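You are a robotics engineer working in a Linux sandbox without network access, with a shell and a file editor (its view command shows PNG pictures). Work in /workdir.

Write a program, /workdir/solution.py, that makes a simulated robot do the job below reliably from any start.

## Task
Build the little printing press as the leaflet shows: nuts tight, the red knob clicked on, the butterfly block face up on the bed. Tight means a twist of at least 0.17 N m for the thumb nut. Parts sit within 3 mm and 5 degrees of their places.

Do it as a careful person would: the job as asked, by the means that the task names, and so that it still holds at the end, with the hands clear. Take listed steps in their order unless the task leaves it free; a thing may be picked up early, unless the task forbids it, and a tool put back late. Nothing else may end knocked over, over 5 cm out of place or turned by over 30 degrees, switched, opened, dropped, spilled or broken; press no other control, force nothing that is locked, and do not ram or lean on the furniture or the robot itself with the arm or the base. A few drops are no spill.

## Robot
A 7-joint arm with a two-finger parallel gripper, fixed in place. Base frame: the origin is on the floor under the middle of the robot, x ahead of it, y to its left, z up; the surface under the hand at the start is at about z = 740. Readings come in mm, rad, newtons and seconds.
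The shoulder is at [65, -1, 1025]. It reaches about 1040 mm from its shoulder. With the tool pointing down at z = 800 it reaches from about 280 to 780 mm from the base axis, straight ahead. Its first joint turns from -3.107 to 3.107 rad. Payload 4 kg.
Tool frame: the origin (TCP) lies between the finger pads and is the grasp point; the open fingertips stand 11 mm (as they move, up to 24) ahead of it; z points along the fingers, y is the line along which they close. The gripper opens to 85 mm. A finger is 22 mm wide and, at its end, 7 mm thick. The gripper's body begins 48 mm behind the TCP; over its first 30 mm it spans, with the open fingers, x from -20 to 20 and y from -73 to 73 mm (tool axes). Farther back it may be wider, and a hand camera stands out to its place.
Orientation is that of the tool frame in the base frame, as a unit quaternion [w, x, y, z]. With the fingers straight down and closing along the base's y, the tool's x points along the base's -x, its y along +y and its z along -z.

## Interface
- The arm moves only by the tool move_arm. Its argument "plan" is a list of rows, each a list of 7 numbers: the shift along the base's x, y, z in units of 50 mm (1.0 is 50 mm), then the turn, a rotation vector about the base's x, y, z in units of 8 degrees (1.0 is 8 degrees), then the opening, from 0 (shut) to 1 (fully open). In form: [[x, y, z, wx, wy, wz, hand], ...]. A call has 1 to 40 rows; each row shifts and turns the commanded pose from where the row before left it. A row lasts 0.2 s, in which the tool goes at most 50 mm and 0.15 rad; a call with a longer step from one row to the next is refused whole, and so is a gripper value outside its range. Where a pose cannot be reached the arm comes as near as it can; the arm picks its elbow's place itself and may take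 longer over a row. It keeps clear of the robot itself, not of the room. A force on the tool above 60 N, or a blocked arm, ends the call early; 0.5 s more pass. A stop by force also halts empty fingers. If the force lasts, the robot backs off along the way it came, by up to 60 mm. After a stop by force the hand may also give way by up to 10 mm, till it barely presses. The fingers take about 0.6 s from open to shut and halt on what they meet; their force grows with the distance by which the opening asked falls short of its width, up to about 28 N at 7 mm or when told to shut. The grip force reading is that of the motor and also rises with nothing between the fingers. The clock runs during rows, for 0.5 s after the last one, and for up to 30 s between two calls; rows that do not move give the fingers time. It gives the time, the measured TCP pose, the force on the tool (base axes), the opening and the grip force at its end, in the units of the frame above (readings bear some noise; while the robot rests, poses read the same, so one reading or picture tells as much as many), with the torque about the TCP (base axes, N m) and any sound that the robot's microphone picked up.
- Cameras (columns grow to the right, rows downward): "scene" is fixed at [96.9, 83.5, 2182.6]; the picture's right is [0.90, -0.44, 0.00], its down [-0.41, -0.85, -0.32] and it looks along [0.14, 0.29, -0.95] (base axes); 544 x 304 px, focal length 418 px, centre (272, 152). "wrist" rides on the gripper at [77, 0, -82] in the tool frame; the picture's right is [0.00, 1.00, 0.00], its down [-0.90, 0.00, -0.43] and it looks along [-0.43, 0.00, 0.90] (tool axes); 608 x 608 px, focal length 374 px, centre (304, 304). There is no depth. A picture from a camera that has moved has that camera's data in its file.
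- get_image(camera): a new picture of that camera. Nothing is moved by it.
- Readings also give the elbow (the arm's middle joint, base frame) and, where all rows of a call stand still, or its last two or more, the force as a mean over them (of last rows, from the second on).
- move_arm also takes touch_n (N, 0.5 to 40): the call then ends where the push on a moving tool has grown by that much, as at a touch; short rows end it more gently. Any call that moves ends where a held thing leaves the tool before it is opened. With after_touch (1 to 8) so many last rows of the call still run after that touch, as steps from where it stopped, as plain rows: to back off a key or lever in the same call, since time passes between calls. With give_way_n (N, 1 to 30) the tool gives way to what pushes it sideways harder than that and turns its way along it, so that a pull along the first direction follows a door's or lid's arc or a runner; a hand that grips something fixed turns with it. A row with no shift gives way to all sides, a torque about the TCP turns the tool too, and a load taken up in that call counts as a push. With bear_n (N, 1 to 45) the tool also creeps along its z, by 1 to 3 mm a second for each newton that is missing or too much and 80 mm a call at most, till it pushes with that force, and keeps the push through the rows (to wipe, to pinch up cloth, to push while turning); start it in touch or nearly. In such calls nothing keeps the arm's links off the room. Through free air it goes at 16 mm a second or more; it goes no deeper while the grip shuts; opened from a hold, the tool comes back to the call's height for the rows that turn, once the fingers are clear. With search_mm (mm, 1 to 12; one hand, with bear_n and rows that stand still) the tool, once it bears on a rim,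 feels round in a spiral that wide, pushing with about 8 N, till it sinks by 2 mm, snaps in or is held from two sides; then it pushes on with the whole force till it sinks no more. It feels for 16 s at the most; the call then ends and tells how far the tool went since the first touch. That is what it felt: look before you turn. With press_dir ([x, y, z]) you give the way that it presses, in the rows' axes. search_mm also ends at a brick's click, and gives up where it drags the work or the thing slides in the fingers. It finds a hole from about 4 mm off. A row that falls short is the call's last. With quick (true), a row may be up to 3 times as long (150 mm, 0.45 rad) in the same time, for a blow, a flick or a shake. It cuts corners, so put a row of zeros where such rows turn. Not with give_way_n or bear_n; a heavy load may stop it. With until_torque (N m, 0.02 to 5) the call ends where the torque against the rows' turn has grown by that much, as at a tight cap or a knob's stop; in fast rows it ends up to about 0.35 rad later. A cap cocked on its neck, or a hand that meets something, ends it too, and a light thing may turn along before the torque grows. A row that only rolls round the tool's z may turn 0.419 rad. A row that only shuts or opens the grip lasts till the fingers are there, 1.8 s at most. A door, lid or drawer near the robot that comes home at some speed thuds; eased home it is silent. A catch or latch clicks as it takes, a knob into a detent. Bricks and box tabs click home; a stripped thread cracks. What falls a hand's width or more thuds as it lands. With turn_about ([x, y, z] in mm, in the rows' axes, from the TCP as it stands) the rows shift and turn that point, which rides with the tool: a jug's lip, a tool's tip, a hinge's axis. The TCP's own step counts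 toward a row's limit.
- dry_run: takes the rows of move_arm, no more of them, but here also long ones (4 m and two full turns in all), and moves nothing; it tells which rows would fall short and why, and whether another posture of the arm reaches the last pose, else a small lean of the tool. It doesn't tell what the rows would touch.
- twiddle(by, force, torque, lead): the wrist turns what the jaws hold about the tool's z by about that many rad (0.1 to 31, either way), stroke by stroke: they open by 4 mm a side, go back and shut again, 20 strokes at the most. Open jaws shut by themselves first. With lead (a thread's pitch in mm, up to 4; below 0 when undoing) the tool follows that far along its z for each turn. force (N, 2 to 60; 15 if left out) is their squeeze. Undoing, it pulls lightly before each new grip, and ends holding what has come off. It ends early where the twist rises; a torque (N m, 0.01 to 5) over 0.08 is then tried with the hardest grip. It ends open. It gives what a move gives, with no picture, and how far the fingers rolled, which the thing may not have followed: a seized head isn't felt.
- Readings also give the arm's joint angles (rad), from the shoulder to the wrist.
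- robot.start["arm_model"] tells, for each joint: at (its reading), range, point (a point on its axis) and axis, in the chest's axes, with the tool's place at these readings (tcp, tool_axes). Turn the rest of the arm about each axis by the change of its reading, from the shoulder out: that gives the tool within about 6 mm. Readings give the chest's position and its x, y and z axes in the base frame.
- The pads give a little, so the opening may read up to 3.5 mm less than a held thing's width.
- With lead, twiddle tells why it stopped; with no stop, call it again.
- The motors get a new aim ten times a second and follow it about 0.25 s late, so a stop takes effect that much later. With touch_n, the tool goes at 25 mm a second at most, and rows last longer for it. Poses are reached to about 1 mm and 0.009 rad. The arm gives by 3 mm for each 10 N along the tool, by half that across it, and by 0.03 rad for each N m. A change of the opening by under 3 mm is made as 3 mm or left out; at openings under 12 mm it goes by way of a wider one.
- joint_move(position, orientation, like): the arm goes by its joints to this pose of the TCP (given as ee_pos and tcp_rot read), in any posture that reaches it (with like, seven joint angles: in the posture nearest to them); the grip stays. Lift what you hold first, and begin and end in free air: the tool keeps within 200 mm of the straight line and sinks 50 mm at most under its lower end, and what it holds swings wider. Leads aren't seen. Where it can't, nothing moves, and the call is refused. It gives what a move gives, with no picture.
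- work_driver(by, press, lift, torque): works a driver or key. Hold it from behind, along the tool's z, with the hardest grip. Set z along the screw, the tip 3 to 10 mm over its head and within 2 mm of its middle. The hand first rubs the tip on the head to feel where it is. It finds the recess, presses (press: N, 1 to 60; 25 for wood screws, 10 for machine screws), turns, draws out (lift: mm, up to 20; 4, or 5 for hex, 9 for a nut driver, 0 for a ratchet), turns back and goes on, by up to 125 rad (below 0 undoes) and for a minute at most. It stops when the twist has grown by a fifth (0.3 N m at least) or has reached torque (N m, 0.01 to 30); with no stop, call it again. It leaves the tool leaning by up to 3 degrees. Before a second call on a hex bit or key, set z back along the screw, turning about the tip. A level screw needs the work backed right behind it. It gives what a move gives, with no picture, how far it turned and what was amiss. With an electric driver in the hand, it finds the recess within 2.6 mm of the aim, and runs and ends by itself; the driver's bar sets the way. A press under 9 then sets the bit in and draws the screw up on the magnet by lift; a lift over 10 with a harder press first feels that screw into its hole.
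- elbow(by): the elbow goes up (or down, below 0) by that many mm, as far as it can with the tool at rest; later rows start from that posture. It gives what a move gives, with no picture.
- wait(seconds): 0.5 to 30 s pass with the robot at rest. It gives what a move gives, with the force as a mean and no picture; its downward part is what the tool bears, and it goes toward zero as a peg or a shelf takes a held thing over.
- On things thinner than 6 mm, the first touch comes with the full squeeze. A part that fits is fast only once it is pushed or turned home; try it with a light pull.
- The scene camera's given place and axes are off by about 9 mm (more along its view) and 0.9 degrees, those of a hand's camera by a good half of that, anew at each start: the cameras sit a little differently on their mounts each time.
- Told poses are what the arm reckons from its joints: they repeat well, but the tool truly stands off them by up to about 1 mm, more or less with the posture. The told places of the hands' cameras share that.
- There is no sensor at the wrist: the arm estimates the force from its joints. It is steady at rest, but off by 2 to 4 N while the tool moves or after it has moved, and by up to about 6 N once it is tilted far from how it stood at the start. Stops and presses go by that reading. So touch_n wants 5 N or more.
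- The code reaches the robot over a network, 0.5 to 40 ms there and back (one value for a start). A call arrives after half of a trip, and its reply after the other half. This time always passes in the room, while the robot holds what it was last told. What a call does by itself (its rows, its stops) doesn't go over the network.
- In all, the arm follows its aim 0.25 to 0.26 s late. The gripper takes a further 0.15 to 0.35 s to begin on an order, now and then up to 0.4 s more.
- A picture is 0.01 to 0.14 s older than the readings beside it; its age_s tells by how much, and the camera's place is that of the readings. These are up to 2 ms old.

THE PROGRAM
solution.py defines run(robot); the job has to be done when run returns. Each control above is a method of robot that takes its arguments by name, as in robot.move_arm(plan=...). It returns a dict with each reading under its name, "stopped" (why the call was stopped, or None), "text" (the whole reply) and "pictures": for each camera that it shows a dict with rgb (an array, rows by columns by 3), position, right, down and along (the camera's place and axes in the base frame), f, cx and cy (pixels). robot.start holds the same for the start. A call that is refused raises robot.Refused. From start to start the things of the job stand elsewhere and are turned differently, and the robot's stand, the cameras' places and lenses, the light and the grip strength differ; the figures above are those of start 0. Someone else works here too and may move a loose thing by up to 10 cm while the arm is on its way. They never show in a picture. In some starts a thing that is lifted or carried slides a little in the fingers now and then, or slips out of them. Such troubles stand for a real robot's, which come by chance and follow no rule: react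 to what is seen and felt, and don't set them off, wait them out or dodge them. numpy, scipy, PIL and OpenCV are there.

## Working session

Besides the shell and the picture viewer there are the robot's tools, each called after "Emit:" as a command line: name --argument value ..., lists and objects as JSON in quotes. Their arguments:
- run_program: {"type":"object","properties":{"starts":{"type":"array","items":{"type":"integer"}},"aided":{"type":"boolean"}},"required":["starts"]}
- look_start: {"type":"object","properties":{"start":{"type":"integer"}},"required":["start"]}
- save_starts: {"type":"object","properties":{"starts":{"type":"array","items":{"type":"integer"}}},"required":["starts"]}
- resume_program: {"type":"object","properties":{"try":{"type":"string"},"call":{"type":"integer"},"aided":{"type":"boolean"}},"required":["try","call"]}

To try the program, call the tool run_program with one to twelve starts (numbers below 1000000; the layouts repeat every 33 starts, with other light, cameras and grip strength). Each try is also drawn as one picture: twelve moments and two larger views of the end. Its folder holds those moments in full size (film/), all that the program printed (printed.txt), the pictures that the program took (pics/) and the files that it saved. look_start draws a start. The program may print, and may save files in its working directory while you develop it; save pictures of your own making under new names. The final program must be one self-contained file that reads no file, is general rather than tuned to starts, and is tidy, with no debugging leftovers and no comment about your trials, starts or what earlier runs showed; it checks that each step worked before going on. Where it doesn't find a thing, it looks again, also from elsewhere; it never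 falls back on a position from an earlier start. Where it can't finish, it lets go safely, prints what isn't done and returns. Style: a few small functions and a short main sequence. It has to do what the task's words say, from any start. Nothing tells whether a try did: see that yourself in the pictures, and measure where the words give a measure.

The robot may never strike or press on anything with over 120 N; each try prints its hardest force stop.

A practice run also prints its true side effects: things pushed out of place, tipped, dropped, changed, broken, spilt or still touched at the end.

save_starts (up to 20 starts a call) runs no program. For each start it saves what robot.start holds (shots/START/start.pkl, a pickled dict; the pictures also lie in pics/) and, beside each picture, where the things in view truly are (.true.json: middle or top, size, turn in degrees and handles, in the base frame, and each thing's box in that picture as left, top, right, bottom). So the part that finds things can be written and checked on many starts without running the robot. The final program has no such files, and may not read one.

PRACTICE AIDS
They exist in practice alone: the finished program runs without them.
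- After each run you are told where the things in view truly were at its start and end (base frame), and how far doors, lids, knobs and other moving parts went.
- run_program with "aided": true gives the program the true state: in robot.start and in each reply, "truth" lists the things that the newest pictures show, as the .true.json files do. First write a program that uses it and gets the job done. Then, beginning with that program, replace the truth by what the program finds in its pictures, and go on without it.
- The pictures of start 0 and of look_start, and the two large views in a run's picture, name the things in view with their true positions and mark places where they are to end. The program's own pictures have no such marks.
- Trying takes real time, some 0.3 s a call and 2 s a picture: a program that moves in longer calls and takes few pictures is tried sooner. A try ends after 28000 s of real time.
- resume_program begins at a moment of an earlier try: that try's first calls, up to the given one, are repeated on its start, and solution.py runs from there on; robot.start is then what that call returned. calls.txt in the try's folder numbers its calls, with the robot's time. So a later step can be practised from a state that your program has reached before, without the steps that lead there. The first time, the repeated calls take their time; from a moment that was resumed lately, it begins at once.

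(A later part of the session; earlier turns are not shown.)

View /workdir/pics/scenes0.png

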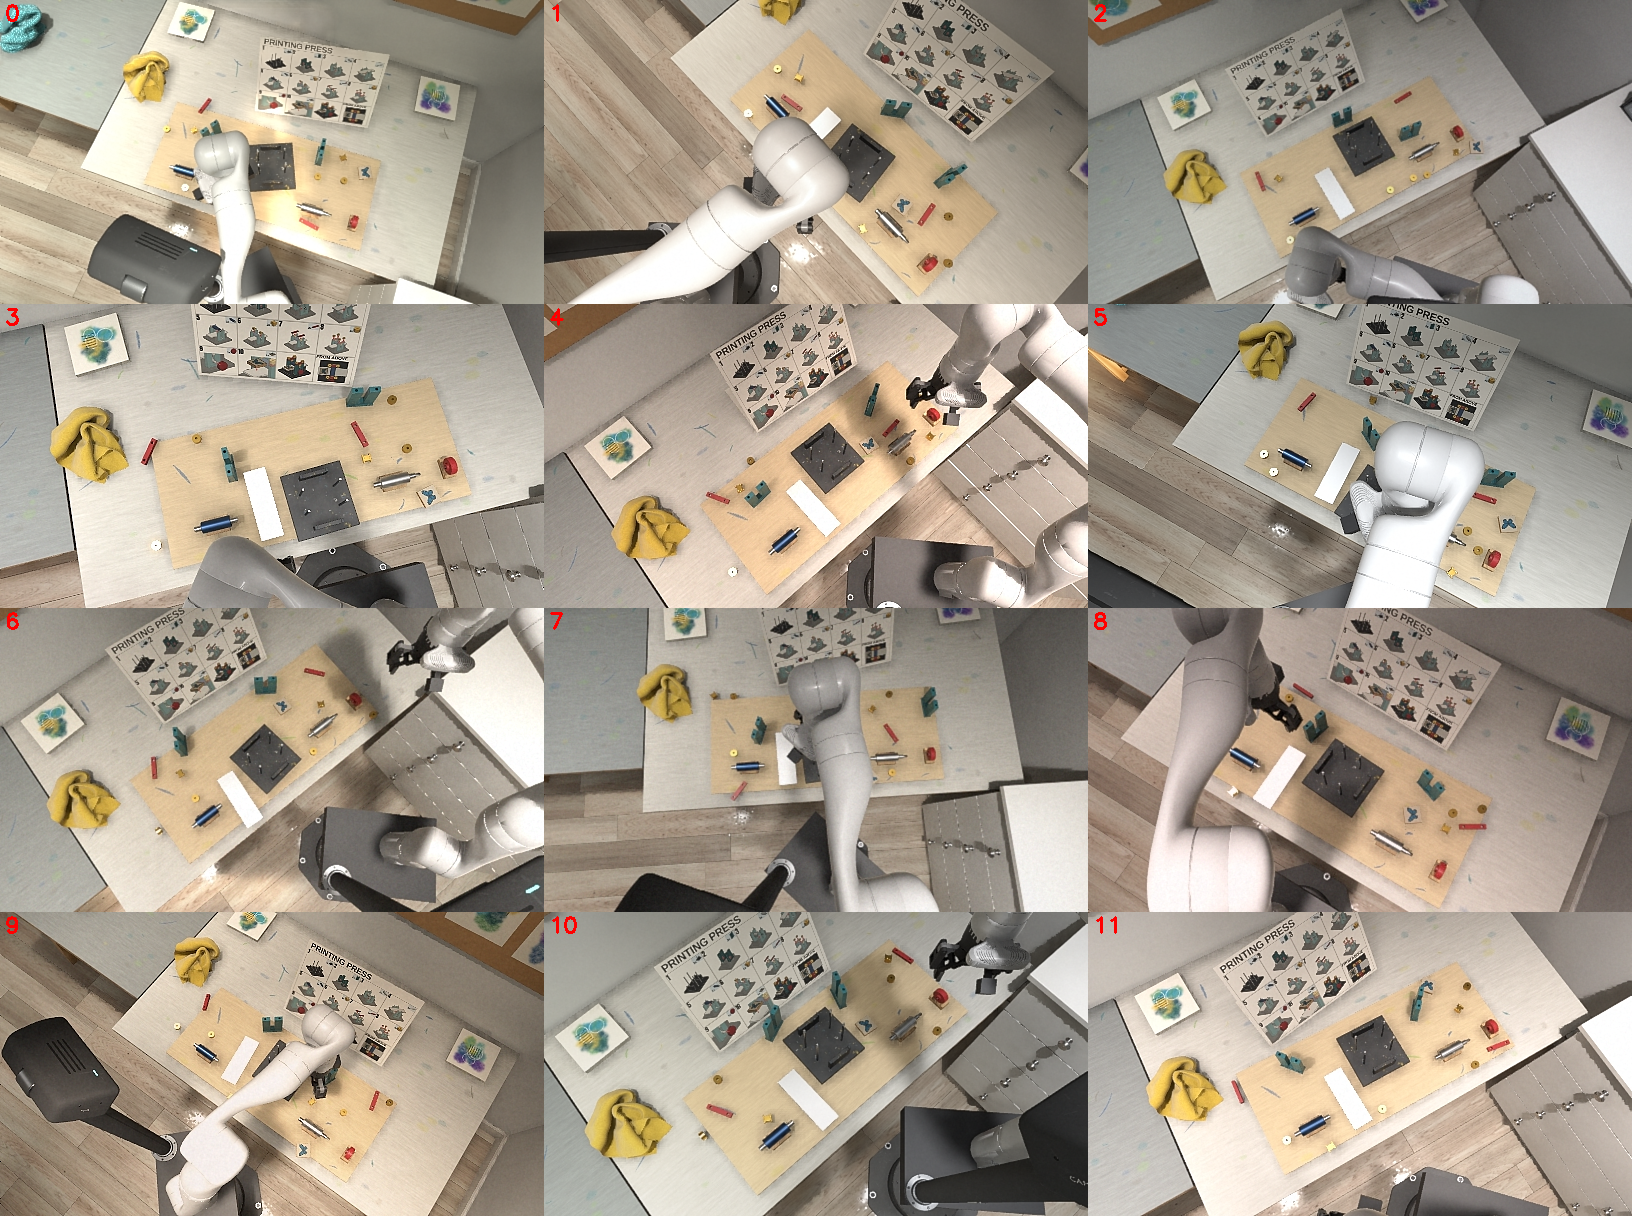

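```bash
cd /workdir; mkdir -p dev; cat > dev/lib.py <<'E'
import numpy as np
from scipy.spatial.transform import Rotation as Rot

def rot_of(r):
    w,x,y,z=r['tcp_rot']; return Rot.from_quat([x,y,z,w]).as_matrix()
def down(yaw, pitch=0.0):
    """tool pointing down; yaw=0: tool x along -x. pitch leans fingers about tool y."""
    return Rot.from_euler('z',yaw,degrees=True).as_matrix()@np.diag([-1.,1,-1])@Rot.from_euler('y',pitch,degrees=True).as_matrix()
class Arm:
    def __init__(s,robot):
        s.robot=robot; s.r=robot.start; s.p=np.array(s.r['ee_pos'],float); s.R=rot_of(s.r); s.g=s.r['opening']/85
        s.g=min(1,s.g)
    def rows(s,p,R,g,step=45,turn=0.14):
        d=np.array(p,float)-s.p; w=Rot.from_matrix(R@s.R.T).as_rotvec()
        n=int(max(1,np.ceil(np.linalg.norm(d)/step),np.ceil(np.linalg.norm(w)/turn)))
        return [list(d/n/50)+list(np.degrees(w)/n/8)+[g]]*n
    def go(s,p=None,R=None,g=None,step=45,hold=0,**kw):
        p=s.p if p is None else np.array(p,float); R=s.R if R is None else R; g=s.g if g is None else g/85
        rows=s.rows(p,R,g,step)+[[0,0,0,0,0,0,g]]*hold
        for i in range(0,len(rows),40):
            s.r=s.robot.move_arm(plan=[[float(v) for v in r] for r in rows[i:i+40]],**kw)
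        s.p=p; s.R=R; s.g=g
        return s.r
CAM=np.array([77,0,-82.]); AL=np.array([-0.4308,0,0.9025])
def look_pose(target,dist,yaw,pitch=0):
    R=down(yaw,pitch)
    return np.array(target,float)-R@(CAM+AL*dist),R
E
cat dev/lib.py > solution.py; cat >> solution.py <<'E'
def run(robot):
    a=Arm(robot)
    print(robot.start['truth'])
    c=np.array([368,354,749.]); u=np.array([.7071,.7071,0]); v=np.array([-.7071,.7071,0])
    r=a.go([330,330,1100],down(45)); print(r['text']); print(r['pictures'].keys())
    r=robot.get_image(camera='wrist'); print(r['text']); print(r.keys())
    for off in (0,-100,100):
        p,R=look_pose(c+u*330+v*off+[0,0,90],330 if off==0 else 260,45,-15)
        r=a.go(p,R); print(r['text'])
        robot.get_image(camera='wrist')
    robot.get_image(camera='scene')
E

```

```text
(no output)
```

Emit:
run_program --starts '[4]' --aided true

```text
start 4: the program ran to its end; ended at 8 s after 9 calls; force stops 0; side effects: none; picture: runs/005_start4/film.png
truly, at the start (base frame, mm): press base middle [390.0, 375.0, 813.0], turned -45.0 degrees; side frame middle [248.0, 569.0, 795.0], turned -129.0 degrees; bearing block middle [267.0, 630.0, 760.0], turned -150.0 degrees; bridge bar middle [234.0, 694.0, 754.0], turned -15.0 degrees; side frame middle [580.0, 247.0, 795.0], turned 77.0 degrees; bearing block middle [485.0, 57.0, 760.0], turned 51.0 degrees; bridge bar middle [507.0, 179.0, 754.0], turned -128.0 degrees; drive roller middle [454.0, 149.0, 774.0], turned -135.0 degrees; top roller middle [125.0, 478.0, 774.0], turned -135.0 degrees; press bed middle [231.0, 407.0, 753.0], turned -43.0 degrees; butterfly printing block middle [443.0, 247.0, 754.0], turned -51.0 degrees; thumb nut middle [29.0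, 617.0, 746.0], turned -3.0 degrees; thumb nut middle [361.0, 614.0, 746.0], turned -128.0 degrees; thumb nut middle [621.0, 88.0, 755.0], turned 105.0 degrees; thumb nut middle [401.0, 117.0, 755.0], turned -175.0 degrees; drive knob middle [552.0, 53.0, 781.0], turned -135.0 degrees
truly, at the end (base frame, mm): press base middle [390.0, 375.0, 813.0], turned -45.0 degrees; side frame middle [248.0, 569.0, 795.0], turned -129.0 degrees; bearing block middle [267.0, 630.0, 760.0], turned -150.0 degrees; bridge bar middle [234.0, 694.0, 754.0], turned -15.0 degrees; side frame middle [580.0, 247.0, 795.0], turned 77.0 degrees; drive roller middle [454.0, 149.0, 774.0], turned -135.0 degrees; top roller middle [125.0, 478.0, 774.0], turned -135.0 degrees; press bed middle [231.0, 407.0, 753.0], turned -43.0 degrees; butterfly printing block middle [443.0, 247.0, 754.0], turned -51.0 degrees; thumb nut middle [29.0, 617.0, 746.0], turned -3.0 degrees; thumb nut middle [361.0, 614.0, 746.0], turned -128.0 degrees; drive knob middle [552.0, 53.0, 781.0], turned -135.0 degrees; press leaflet middle [669.0, 516.0, 873.0], turned -48.0 degrees; press board middle [368.0, 354.0, 753.0], turned -45.0 degrees
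 759.0]}, {'name': 'thumb nut', 'centre': [29.0, 617.0, 746.0], 'size': [23.0, 23.0, 13.0], 'yaw': -3.0, 'tilt': 0, 'foot_top_z': [740.0, 753.0]}, {'name': 'thumb nut', 'centre': [361.0, 614.0, 746.0], 'size': [23.0, 23.0, 13.0], 'yaw': -128.0, 'tilt': 0, 'foot_top_z': [740.0, 753.0]}, {'name': 'thumb nut', 'centre': [621.0, 88.0, 755.0], 'size': [23.0, 23.0, 13.0], 'yaw': 105.0, 'tilt': 0, 'foot_top_z': [749.0, 762.0]}, {'name': 'thumb nut', 'centre': [401.0, 117.0, 755.0], 'size': [23.0, 23.0, 13.0], 'yaw': -175.0, 'tilt': 0, 'foot_top_z': [749.0, 762.0]}, {'name': 'drive knob', 'centre': [552.0, 53.0, 781.0], 'size': [44.0, 44.0, 22.0], 'yaw': -135.0, 'tilt': 90, 'foot_top_z': [758.0, 804.0]}]
time_s: 1.8
ee_pos: [329.9, 330.3, 1099.4]
tcp_rot: [0.0, -0.382, 0.924, -0.002]
contact_force: [-0.6, -1.0, 0.6]
moment: [0.19, -0.13, 0.04]
opening: 85.3
grasp_force: 0.1
joint angles: [0.202, 0.473, -1.127, 1.34, 0.426, 1.588, 2.648]
elbow: [245.1, 29.1, 1402.1]
joints allow a turn about the tool's z of: [6.109, -0.873]
chest position: [-0.1, 0.1, 1024.9]
chest axes: [[1.0, 0.0001, 0.0], [-0.0001, 1.0, -0.0001], [0.0, 0.0001, 1.0]]
dict_keys([])
taken
dict_keys(['stopped', 'text', 'taken', 'truth', 'pictures'])
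time_s: 4.3
ee_pos: [517.1, 503.2, 1031.4]
tcp_rot: [0.121, -0.379, 0.916, 0.048]
contact_force: [1.1, -1.4, -0.8]
moment: [0.22, 0.11, 0.11]
opening: 85.3
grasp_force: 0.1
joint angles: [0.541, 0.881, -0.916, 0.813, 0.761, 1.426, 2.765]
elbow: [339.9, 158.9, 1296.1]
joints allow a turn about the tool's z of: [6.283, -0.349]
chest position: [-0.1, -0.0, 1024.9]
chest axes: [[1.0, 0.0, 0.0], [0.0, 1.0, 0.0], [0.0, 0.0, 1.0]]
time_s: 5.5
ee_pos: [620.4, 464.4, 977.6]
tcp_rot: [0.119, -0.379, 0.916, 0.049]
contact_force: [0.3, -0.3, 1.6]
moment: [0.0, 0.21, 0.11]
opening: 85.3
grasp_force: 0.1
joint angles: [0.461, 1.033, -0.888, 0.637, 0.775, 1.405, 2.983]
elbow: [385.1, 152.1, 1244.0]
joints allow a turn about the tool's z of: [6.283, 0.0]
chest position: [-0.1, -0.0, 1024.9]
chest axes: [[1.0, 0.0, 0.0], [0.0, 1.0, 0.0], [0.0, 0.0, 1.0]]
time_s: 7.8
ee_pos: [479.1, 606.2, 977.4]
tcp_rot: [0.12, -0.379, 0.916, 0.048]
contact_force: [0.1, -0.6, -0.4]
moment: [0.04, 0.03, 0.15]
opening: 85.3
grasp_force: 0.1
joint angles: [0.803, 1.056, -0.85, 0.557, 0.829, 1.45, 2.712]
elbow: [318.1, 257.1, 1235.9]
joints allow a turn about the tool's z of: [5.934, -0.349]
chest position: [-0.1, -0.0, 1024.9]
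chest axes: [[1.0, 0.0, 0.0], [0.0, 1.0, 0.0], [0.0, 0.0, 1.0]]
```

```bash
cd /workdir; ls -R runs/005_start4; cat runs/005_start4/calls.txt
```

```text
runs/005_start4:
calls.txt
film
film.png
pics
printed.txt
solution.py

runs/005_start4/film:
00_0s.png
01_0s.png
02_5s.png
03_5s.png
04_5s.png
05_5s.png
06_8s.png
07_8s.png
08_8s.png
09_8s.png
10_8s.png
11_8s.png

runs/005_start4/pics:
000_scene.json
000_scene.png
000_wrist.json
000_wrist.png
002_wrist.json
002_wrist.png
004_wrist.json
004_wrist.png
007_wrist.json
007_wrist.png
009_wrist.json
009_wrist.png
010_scene.json
010_scene.png
1 1.8 s move_arm
2 1.8 s get_image
3 4.3 s move_arm
4 4.3 s get_image
5 5.5 s move_arm
6 5.5 s get_image
7 7.8 s move_arm
8 7.9 s get_image
9 7.9 s get_image
```

View /workdir/runs/005_start4/film.png

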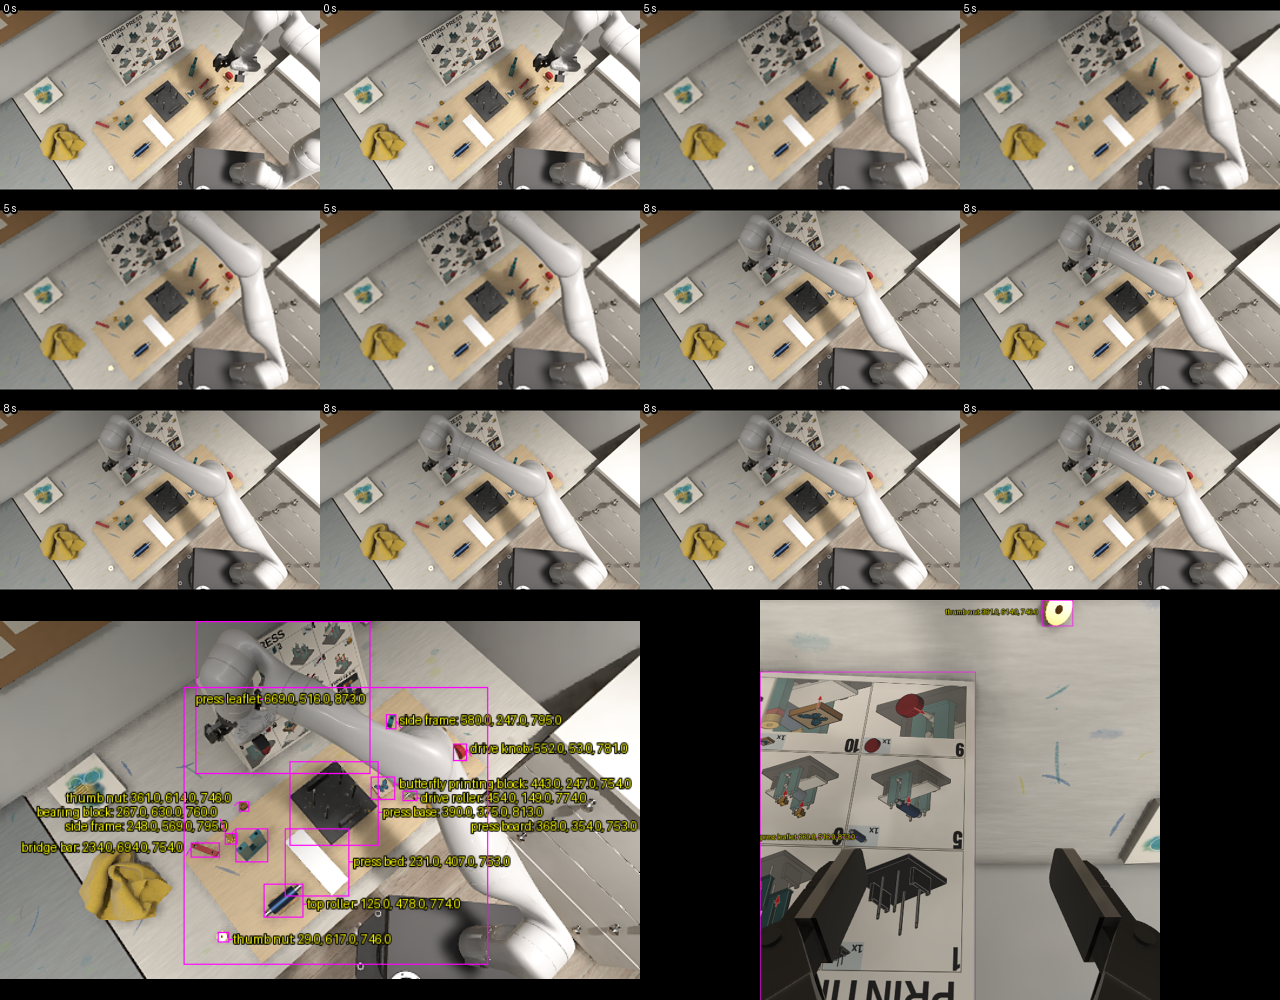

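```bash
cd /workdir; python3 -c "
import cv2,numpy as np
ims=[cv2.imread(f'runs/005_start4/pics/{n}_wrist.png')[::-1,::-1] for n in ['002','004','007','009']]
cv2.imwrite('pics/a.png',np.vstack([np.hstack(ims[:2]),np.hstack(ims[2:])]))
cv2.imwrite('pics/b.png',cv2.resize(ims[2],None,fx=2.2,fy=2.2,interpolation=cv2.INTER_CUBIC))
"
```

```text
(no output)
```

View /workdir/pics/a.png

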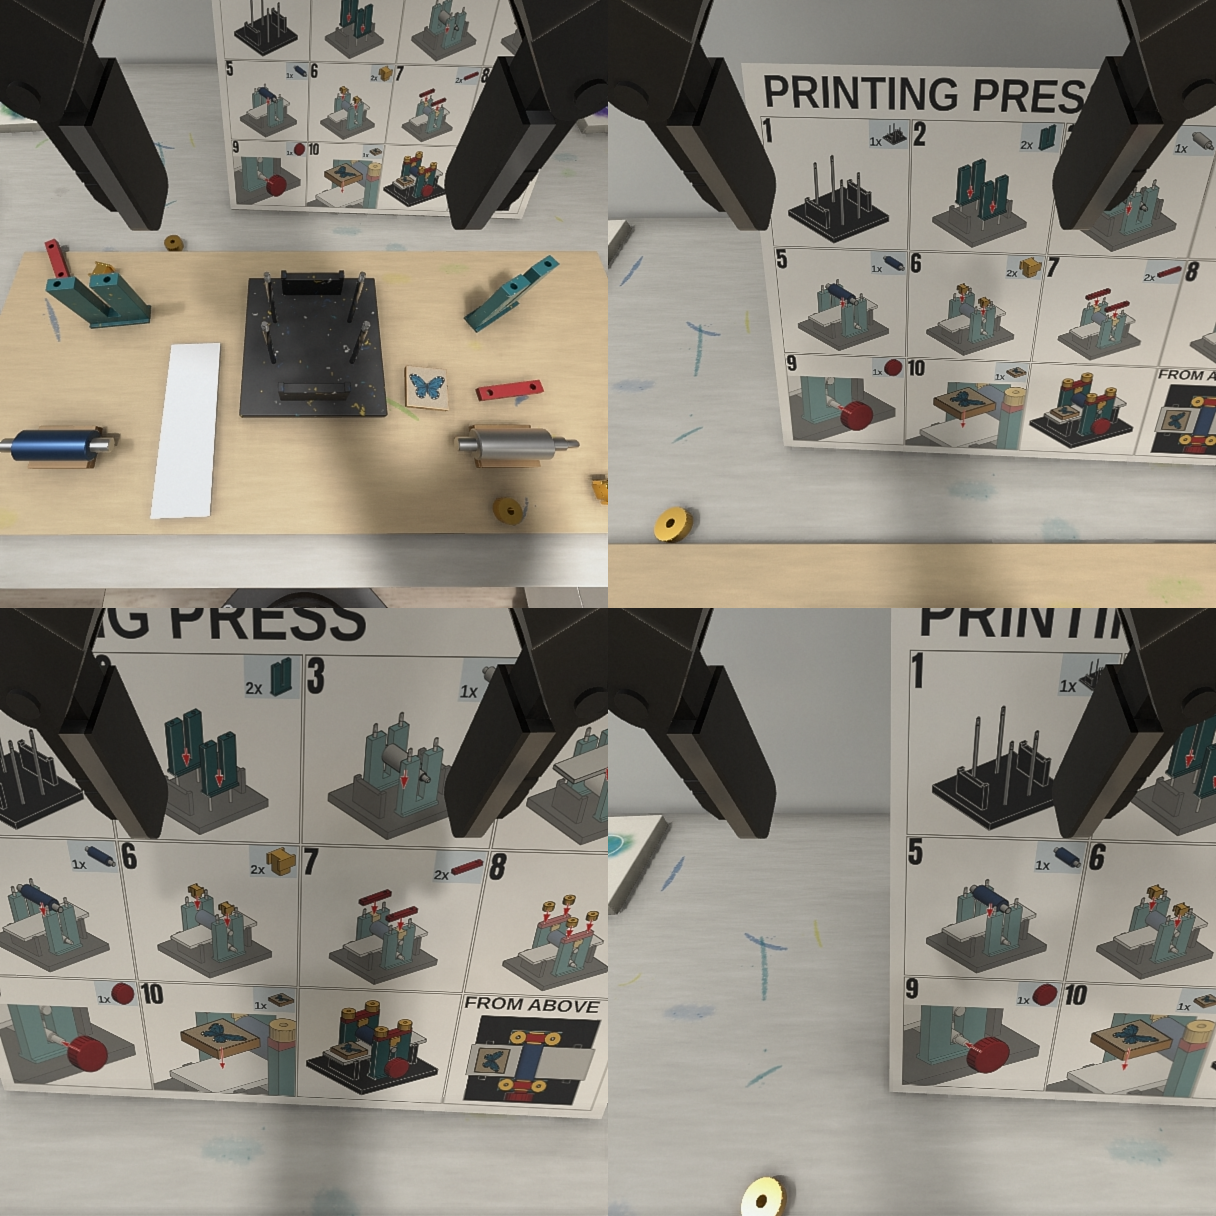

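```bash
cd /workdir; python3 - <<'E'
import json
for s in range(33):
  seen=set()
  for c in ['scene','wrist']:
    d=json.load(open(f'shots/{s}/pics/000_{c}.true.json'))['things']
    for t in d:
        if t['name'] in ('press leaflet','press board') or not any(k in t['name'] for k in ['press','frame','block','bar','roller','nut','knob']):
            if t['name'] not in seen: print(s,t)
            seen.add(t['name'])
E
cat dev/lib.py > solution.py; cat >> solution.py <<'E'
def run(robot):
    a=Arm(robot)
    c=np.array([368,354,749.]); u=np.array([.7071,.7071,0]); v=np.array([-.7071,.7071,0])
    r=a.go([330,330,1100],down(45))
    p,R=look_pose(c+u*330-v*100+[0,0,90],280,45,-15)
    r=a.go(p,R)
    r=robot.get_image(camera='wrist')
    for t in r['truth']: print(t)
E
```

```text
9 {'name': 'press board', 'centre': [368.0, 354.0, 753.0], 'size': [780.0, 330.0, 27.0], 'yaw': -45.0, 'tilt': 0, 'foot_top_z': [740.0, 767.0], 'box': [166, 75, 397, 271]}
21 {'name': 'press board', 'centre': [439.0, 354.0, 753.0], 'size': [780.0, 330.0, 27.0], 'yaw': -45.0, 'tilt': 0, 'foot_top_z': [740.0, 767.0], 'box': [176, 89, 414, 304]}
```

Emit:
run_program --starts '[4]' --aided true

```text
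start 4: the program ran to its end; ended at 4 s after 3 calls; force stops 0; side effects: none; picture: runs/006_start4/film.png
truly, at the start (base frame, mm): press base middle [390.0, 375.0, 813.0], turned -45.0 degrees; side frame middle [248.0, 569.0, 795.0], turned -129.0 degrees; bearing block middle [267.0, 630.0, 760.0], turned -150.0 degrees; bridge bar middle [234.0, 694.0, 754.0], turned -15.0 degrees; side frame middle [580.0, 247.0, 795.0], turned 77.0 degrees; bearing block middle [485.0, 57.0, 760.0], turned 51.0 degrees; bridge bar middle [507.0, 179.0, 754.0], turned -128.0 degrees; drive roller middle [454.0, 149.0, 774.0], turned -135.0 degrees; top roller middle [125.0, 478.0, 774.0], turned -135.0 degrees; press bed middle [231.0, 407.0, 753.0], turned -43.0 degrees; butterfly printing block middle [443.0, 247.0, 754.0], turned -51.0 degrees; thumb nut middle [29.0, 617.0, 746.0], turned -3.0 degrees; thumb nut middle [361.0, 614.0, 746.0], turned -128.0 degrees; thumb nut middle [621.0, 88.0, 755.0], turned 105.0 degrees; thumb nut middle [401.0, 117.0, 755.0], turned -175.0 degrees; drive knob middle [552.0, 53.0, 781.0], turned -135.0 degrees
truly, at the end (base frame, mm): press base middle [390.0, 375.0, 813.0], turned -45.0 degrees; side frame middle [248.0, 569.0, 795.0], turned -129.0 degrees; bearing block middle [267.0, 630.0, 760.0], turned -150.0 degrees; bridge bar middle [234.0, 694.0, 754.0], turned -15.0 degrees; side frame middle [580.0, 247.0, 795.0], turned 77.0 degrees; bearing block middle [485.0, 57.0, 760.0], turned 51.0 degrees; bridge bar middle [507.0, 179.0, 754.0], turned -128.0 degrees; drive roller middle [454.0, 149.0, 774.0], turned -135.0 degrees; top roller middle [125.0, 478.0, 774.0], turned -135.0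 degrees; press bed middle [231.0, 407.0, 753.0], turned -43.0 degrees; butterfly printing block middle [443.0, 247.0, 754.0], turned -51.0 degrees; thumb nut middle [29.0, 617.0, 746.0], turned -3.0 degrees; thumb nut middle [361.0, 614.0, 746.0], turned -128.0 degrees; thumb nut middle [621.0, 88.0, 755.0], turned 105.0 degrees; thumb nut middle [401.0, 117.0, 755.0], turned -175.0 degrees; drive knob middle [552.0, 53.0, 781.0], turned -135.0 degrees
{'name': 'press base', 'centre': [390.0, 375.0, 813.0], 'size': [160.0, 170.0, 129.0], 'yaw': -45.0, 'tilt': 0, 'foot_top_z': [749.0, 878.0]}
{'name': 'side frame', 'centre': [248.0, 569.0, 795.0], 'size': [24.0, 72.0, 93.0], 'yaw': -129.0, 'tilt': 0, 'foot_top_z': [749.0, 842.0]}
{'name': 'bearing block', 'centre': [267.0, 630.0, 760.0], 'size': [21.0, 22.0, 22.0], 'yaw': -150.0, 'tilt': 0, 'foot_top_z': [749.0, 771.0]}
{'name': 'bridge bar', 'centre': [234.0, 694.0, 754.0], 'size': [14.0, 72.0, 10.0], 'yaw': -15.0, 'tilt': 0, 'foot_top_z': [749.0, 759.0]}
{'name': 'side frame', 'centre': [580.0, 247.0, 795.0], 'size': [24.0, 72.0, 93.0], 'yaw': 77.0, 'tilt': 0, 'foot_top_z': [749.0, 842.0]}
{'name': 'bearing block', 'centre': [485.0, 57.0, 760.0], 'size': [21.0, 22.0, 22.0], 'yaw': 51.0, 'tilt': 0, 'foot_top_z': [749.0, 771.0]}
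{'name': 'bridge bar', 'centre': [507.0, 179.0, 754.0], 'size': [14.0, 72.0, 10.0], 'yaw': -128.0, 'tilt': 0, 'foot_top_z': [749.0, 759.0]}
{'name': 'drive roller', 'centre': [454.0, 149.0, 774.0], 'size': [30.0, 30.0, 123.0], 'yaw': -135.0, 'tilt': 90, 'foot_top_z': [758.0, 790.0]}
{'name': 'top roller', 'centre': [125.0, 478.0, 774.0], 'size': [30.0, 30.0, 109.0], 'yaw': -135.0, 'tilt': 90, 'foot_top_z': [758.0, 790.0]}
{'name': 'press bed', 'centre': [231.0, 407.0, 753.0], 'size': [58.0, 180.0, 8.0], 'yaw': -43.0, 'tilt': 0, 'foot_top_z': [749.0, 757.0]}
{'name': 'butterfly printing block', 'centre': [443.0, 247.0, 754.0], 'size': [46.0, 46.0, 10.0], 'yaw': -51.0, 'tilt': 0, 'foot_top_z': [749.0, 759.0]}
{'name': 'thumb nut', 'centre': [29.0, 617.0, 746.0], 'size': [23.0, 23.0, 13.0], 'yaw': -3.0, 'tilt': 0, 'foot_top_z': [740.0, 753.0]}
{'name': 'thumb nut', 'centre': [361.0, 614.0, 746.0], 'size': [23.0, 23.0, 13.0], 'yaw': -128.0, 'tilt': 0, 'foot_top_z': [740.0, 753.0]}
{'name': 'thumb nut', 'centre': [401.0, 117.0, 755.0], 'size': [23.0, 23.0, 13.0], 'yaw': -175.0, 'tilt': 0, 'foot_top_z': [749.0, 762.0]}
{'name': 'drive knob', 'centre': [552.0, 53.0, 781.0], 'size': [44.0, 44.0, 22.0], 'yaw': -135.0, 'tilt': 90, 'foot_top_z': [758.0, 804.0]}
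{'name': 'press leaflet', 'centre': [669.0, 516.0, 873.0], 'size': [420.0, 193.0, 265.0], 'yaw': -48.0, 'tilt': 0, 'foot_top_z': [740.0, 1005.0]}
```

```bash
cd /workdir; cat dev/lib.py > solution.py; cat >> solution.py <<'E'
def run(robot):
    a=Arm(robot)
    r=a.go([330,330,1100],down(45))
    c=np.array([669,516,873.]); y=np.radians(42); u=np.array([np.cos(y),np.sin(y),0]); v=np.array([-u[1],u[0],0])
    up=(u*185+np.array([0,0,265]));up/=np.linalg.norm(up); n=np.cross(up,v)
    if n[2]<0:n=-n
    R=down(42,-26)
    for row,h in enumerate((-100,-15,70)):
        for w in ((150,50,-50,-150) if row%2==0 else (-150,-50,50,150)):
            cam=c+up*(h+35)+v*w+n*172
            r=a.go(cam-R@CAM,R)
            print(row,w,r['ee_pos'],np.round(a.p),r['stopped'])
            robot.get_image(camera='wrist')
E
```

```text
(no output)
```

Emit:
run_program --starts '[4]' --aided true

```text
start 4: the program ran to its end; ended at 23 s after 25 calls; force stops 0; side effects: none; picture: runs/007_start4/film.png
truly, at the start (base frame, mm): press base middle [390.0, 375.0, 813.0], turned -45.0 degrees; side frame middle [248.0, 569.0, 795.0], turned -129.0 degrees; bearing block middle [267.0, 630.0, 760.0], turned -150.0 degrees; bridge bar middle [234.0, 694.0, 754.0], turned -15.0 degrees; side frame middle [580.0, 247.0, 795.0], turned 77.0 degrees; bearing block middle [485.0, 57.0, 760.0], turned 51.0 degrees; bridge bar middle [507.0, 179.0, 754.0], turned -128.0 degrees; drive roller middle [454.0, 149.0, 774.0], turned -135.0 degrees; top roller middle [125.0, 478.0, 774.0], turned -135.0 degrees; press bed middle [231.0, 407.0, 753.0], turned -43.0 degrees; butterfly printing block middle [443.0, 247.0, 754.0], turned -51.0 degrees; thumb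 nut middle [29.0, 617.0, 746.0], turned -3.0 degrees; thumb nut middle [361.0, 614.0, 746.0], turned -128.0 degrees; thumb nut middle [621.0, 88.0, 755.0], turned 105.0 degrees; thumb nut middle [401.0, 117.0, 755.0], turned -175.0 degrees; drive knob middle [552.0, 53.0, 781.0], turned -135.0 degrees
truly, at the end (base frame, mm): press base middle [390.0, 375.0, 813.0], turned -45.0 degrees; side frame middle [248.0, 569.0, 795.0], turned -129.0 degrees; bearing block middle [267.0, 630.0, 760.0], turned -150.0 degrees; bridge bar middle [234.0, 694.0, 754.0], turned -15.0 degrees; side frame middle [580.0, 247.0, 795.0], turned 77.0 degrees; bridge bar middle [507.0, 179.0, 754.0], turned -128.0 degrees; drive roller middle [454.0, 149.0, 774.0], turned -135.0 degrees; top roller middle [125.0, 478.0, 774.0], turned -135.0 degrees; press bed middle [231.0, 407.0, 753.0], turned -43.0 degrees; butterfly printing block middle [443.0, 247.0, 754.0], turned -51.0 degrees; thumb nut middle [29.0, 617.0, 746.0], turned -3.0 degrees; thumb nut middle [361.0, 614.0, 746.0], turned -128.0 degrees; thumb nut middle [401.0, 117.0, 755.0], turned -175.0 degrees; press leaflet middle [669.0, 516.0, 873.0], turned -48.0 degrees
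0 150 [514.6, 578.6, 878.8] [514. 579. 878.] None
0 50 [580.7, 504.2, 879.3] [581. 504. 878.] None
0 -50 [647.8, 429.7, 879.1] [648. 430. 878.] None
0 -150 [715.2, 356.5, 879.3] [715. 356. 878.] None
1 -150 [751.7, 387.4, 948.6] [751. 388. 948.] None
1 -50 [684.7, 462.2, 948.2] [684. 462. 948.] None
1 50 [617.1, 536.5, 948.0] [617. 537. 948.] None
1 150 [550.8, 611.2, 948.3] [550. 611. 948.] None
2 150 [580.4, 637.1, 1006.7] [ 587.  644. 1018.] None
2 50 [647.6, 563.0, 1006.7] [ 654.  569. 1018.] None
2 -50 [713.7, 489.1, 1006.1] [ 720.  495. 1018.] None
2 -150 [718.7, 480.2, 1005.2] [ 787.  421. 1018.] None
```

```bash
cd /workdir; python3 -c "
import cv2,numpy as np,glob
fs=sorted(glob.glob('runs/007_start4/pics/*wrist.png'))[1:]
print(fs)
ims=[cv2.resize(cv2.imread(f)[::-1,::-1][200:560,120:490],None,fx=2,fy=2,interpolation=cv2.INTER_CUBIC) for f in fs]
cv2.imwrite('pics/a.png',np.vstack([np.hstack(ims[:2]),np.hstack(ims[2:4])]))
cv2.imwrite('pics/b.png',np.vstack([np.hstack([ims[7],ims[6]]),np.hstack([ims[5],ims[4]])]))
cv2.imwrite('pics/c.png',np.vstack([np.hstack(ims[8:10]),np.hstack(ims[10:12])]))
"
```

```text
['runs/007_start4/pics/003_wrist.png', 'runs/007_start4/pics/006_wrist.png', 'runs/007_start4/pics/008_wrist.png', 'runs/007_start4/pics/010_wrist.png', 'runs/007_start4/pics/013_wrist.png', 'runs/007_start4/pics/015_wrist.png', 'runs/007_start4/pics/017_wrist.png', 'runs/007_start4/pics/019_wrist.png', 'runs/007_start4/pics/022_wrist.png', 'runs/007_start4/pics/024_wrist.png', 'runs/007_start4/pics/026_wrist.png', 'runs/007_start4/pics/029_wrist.png']
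```

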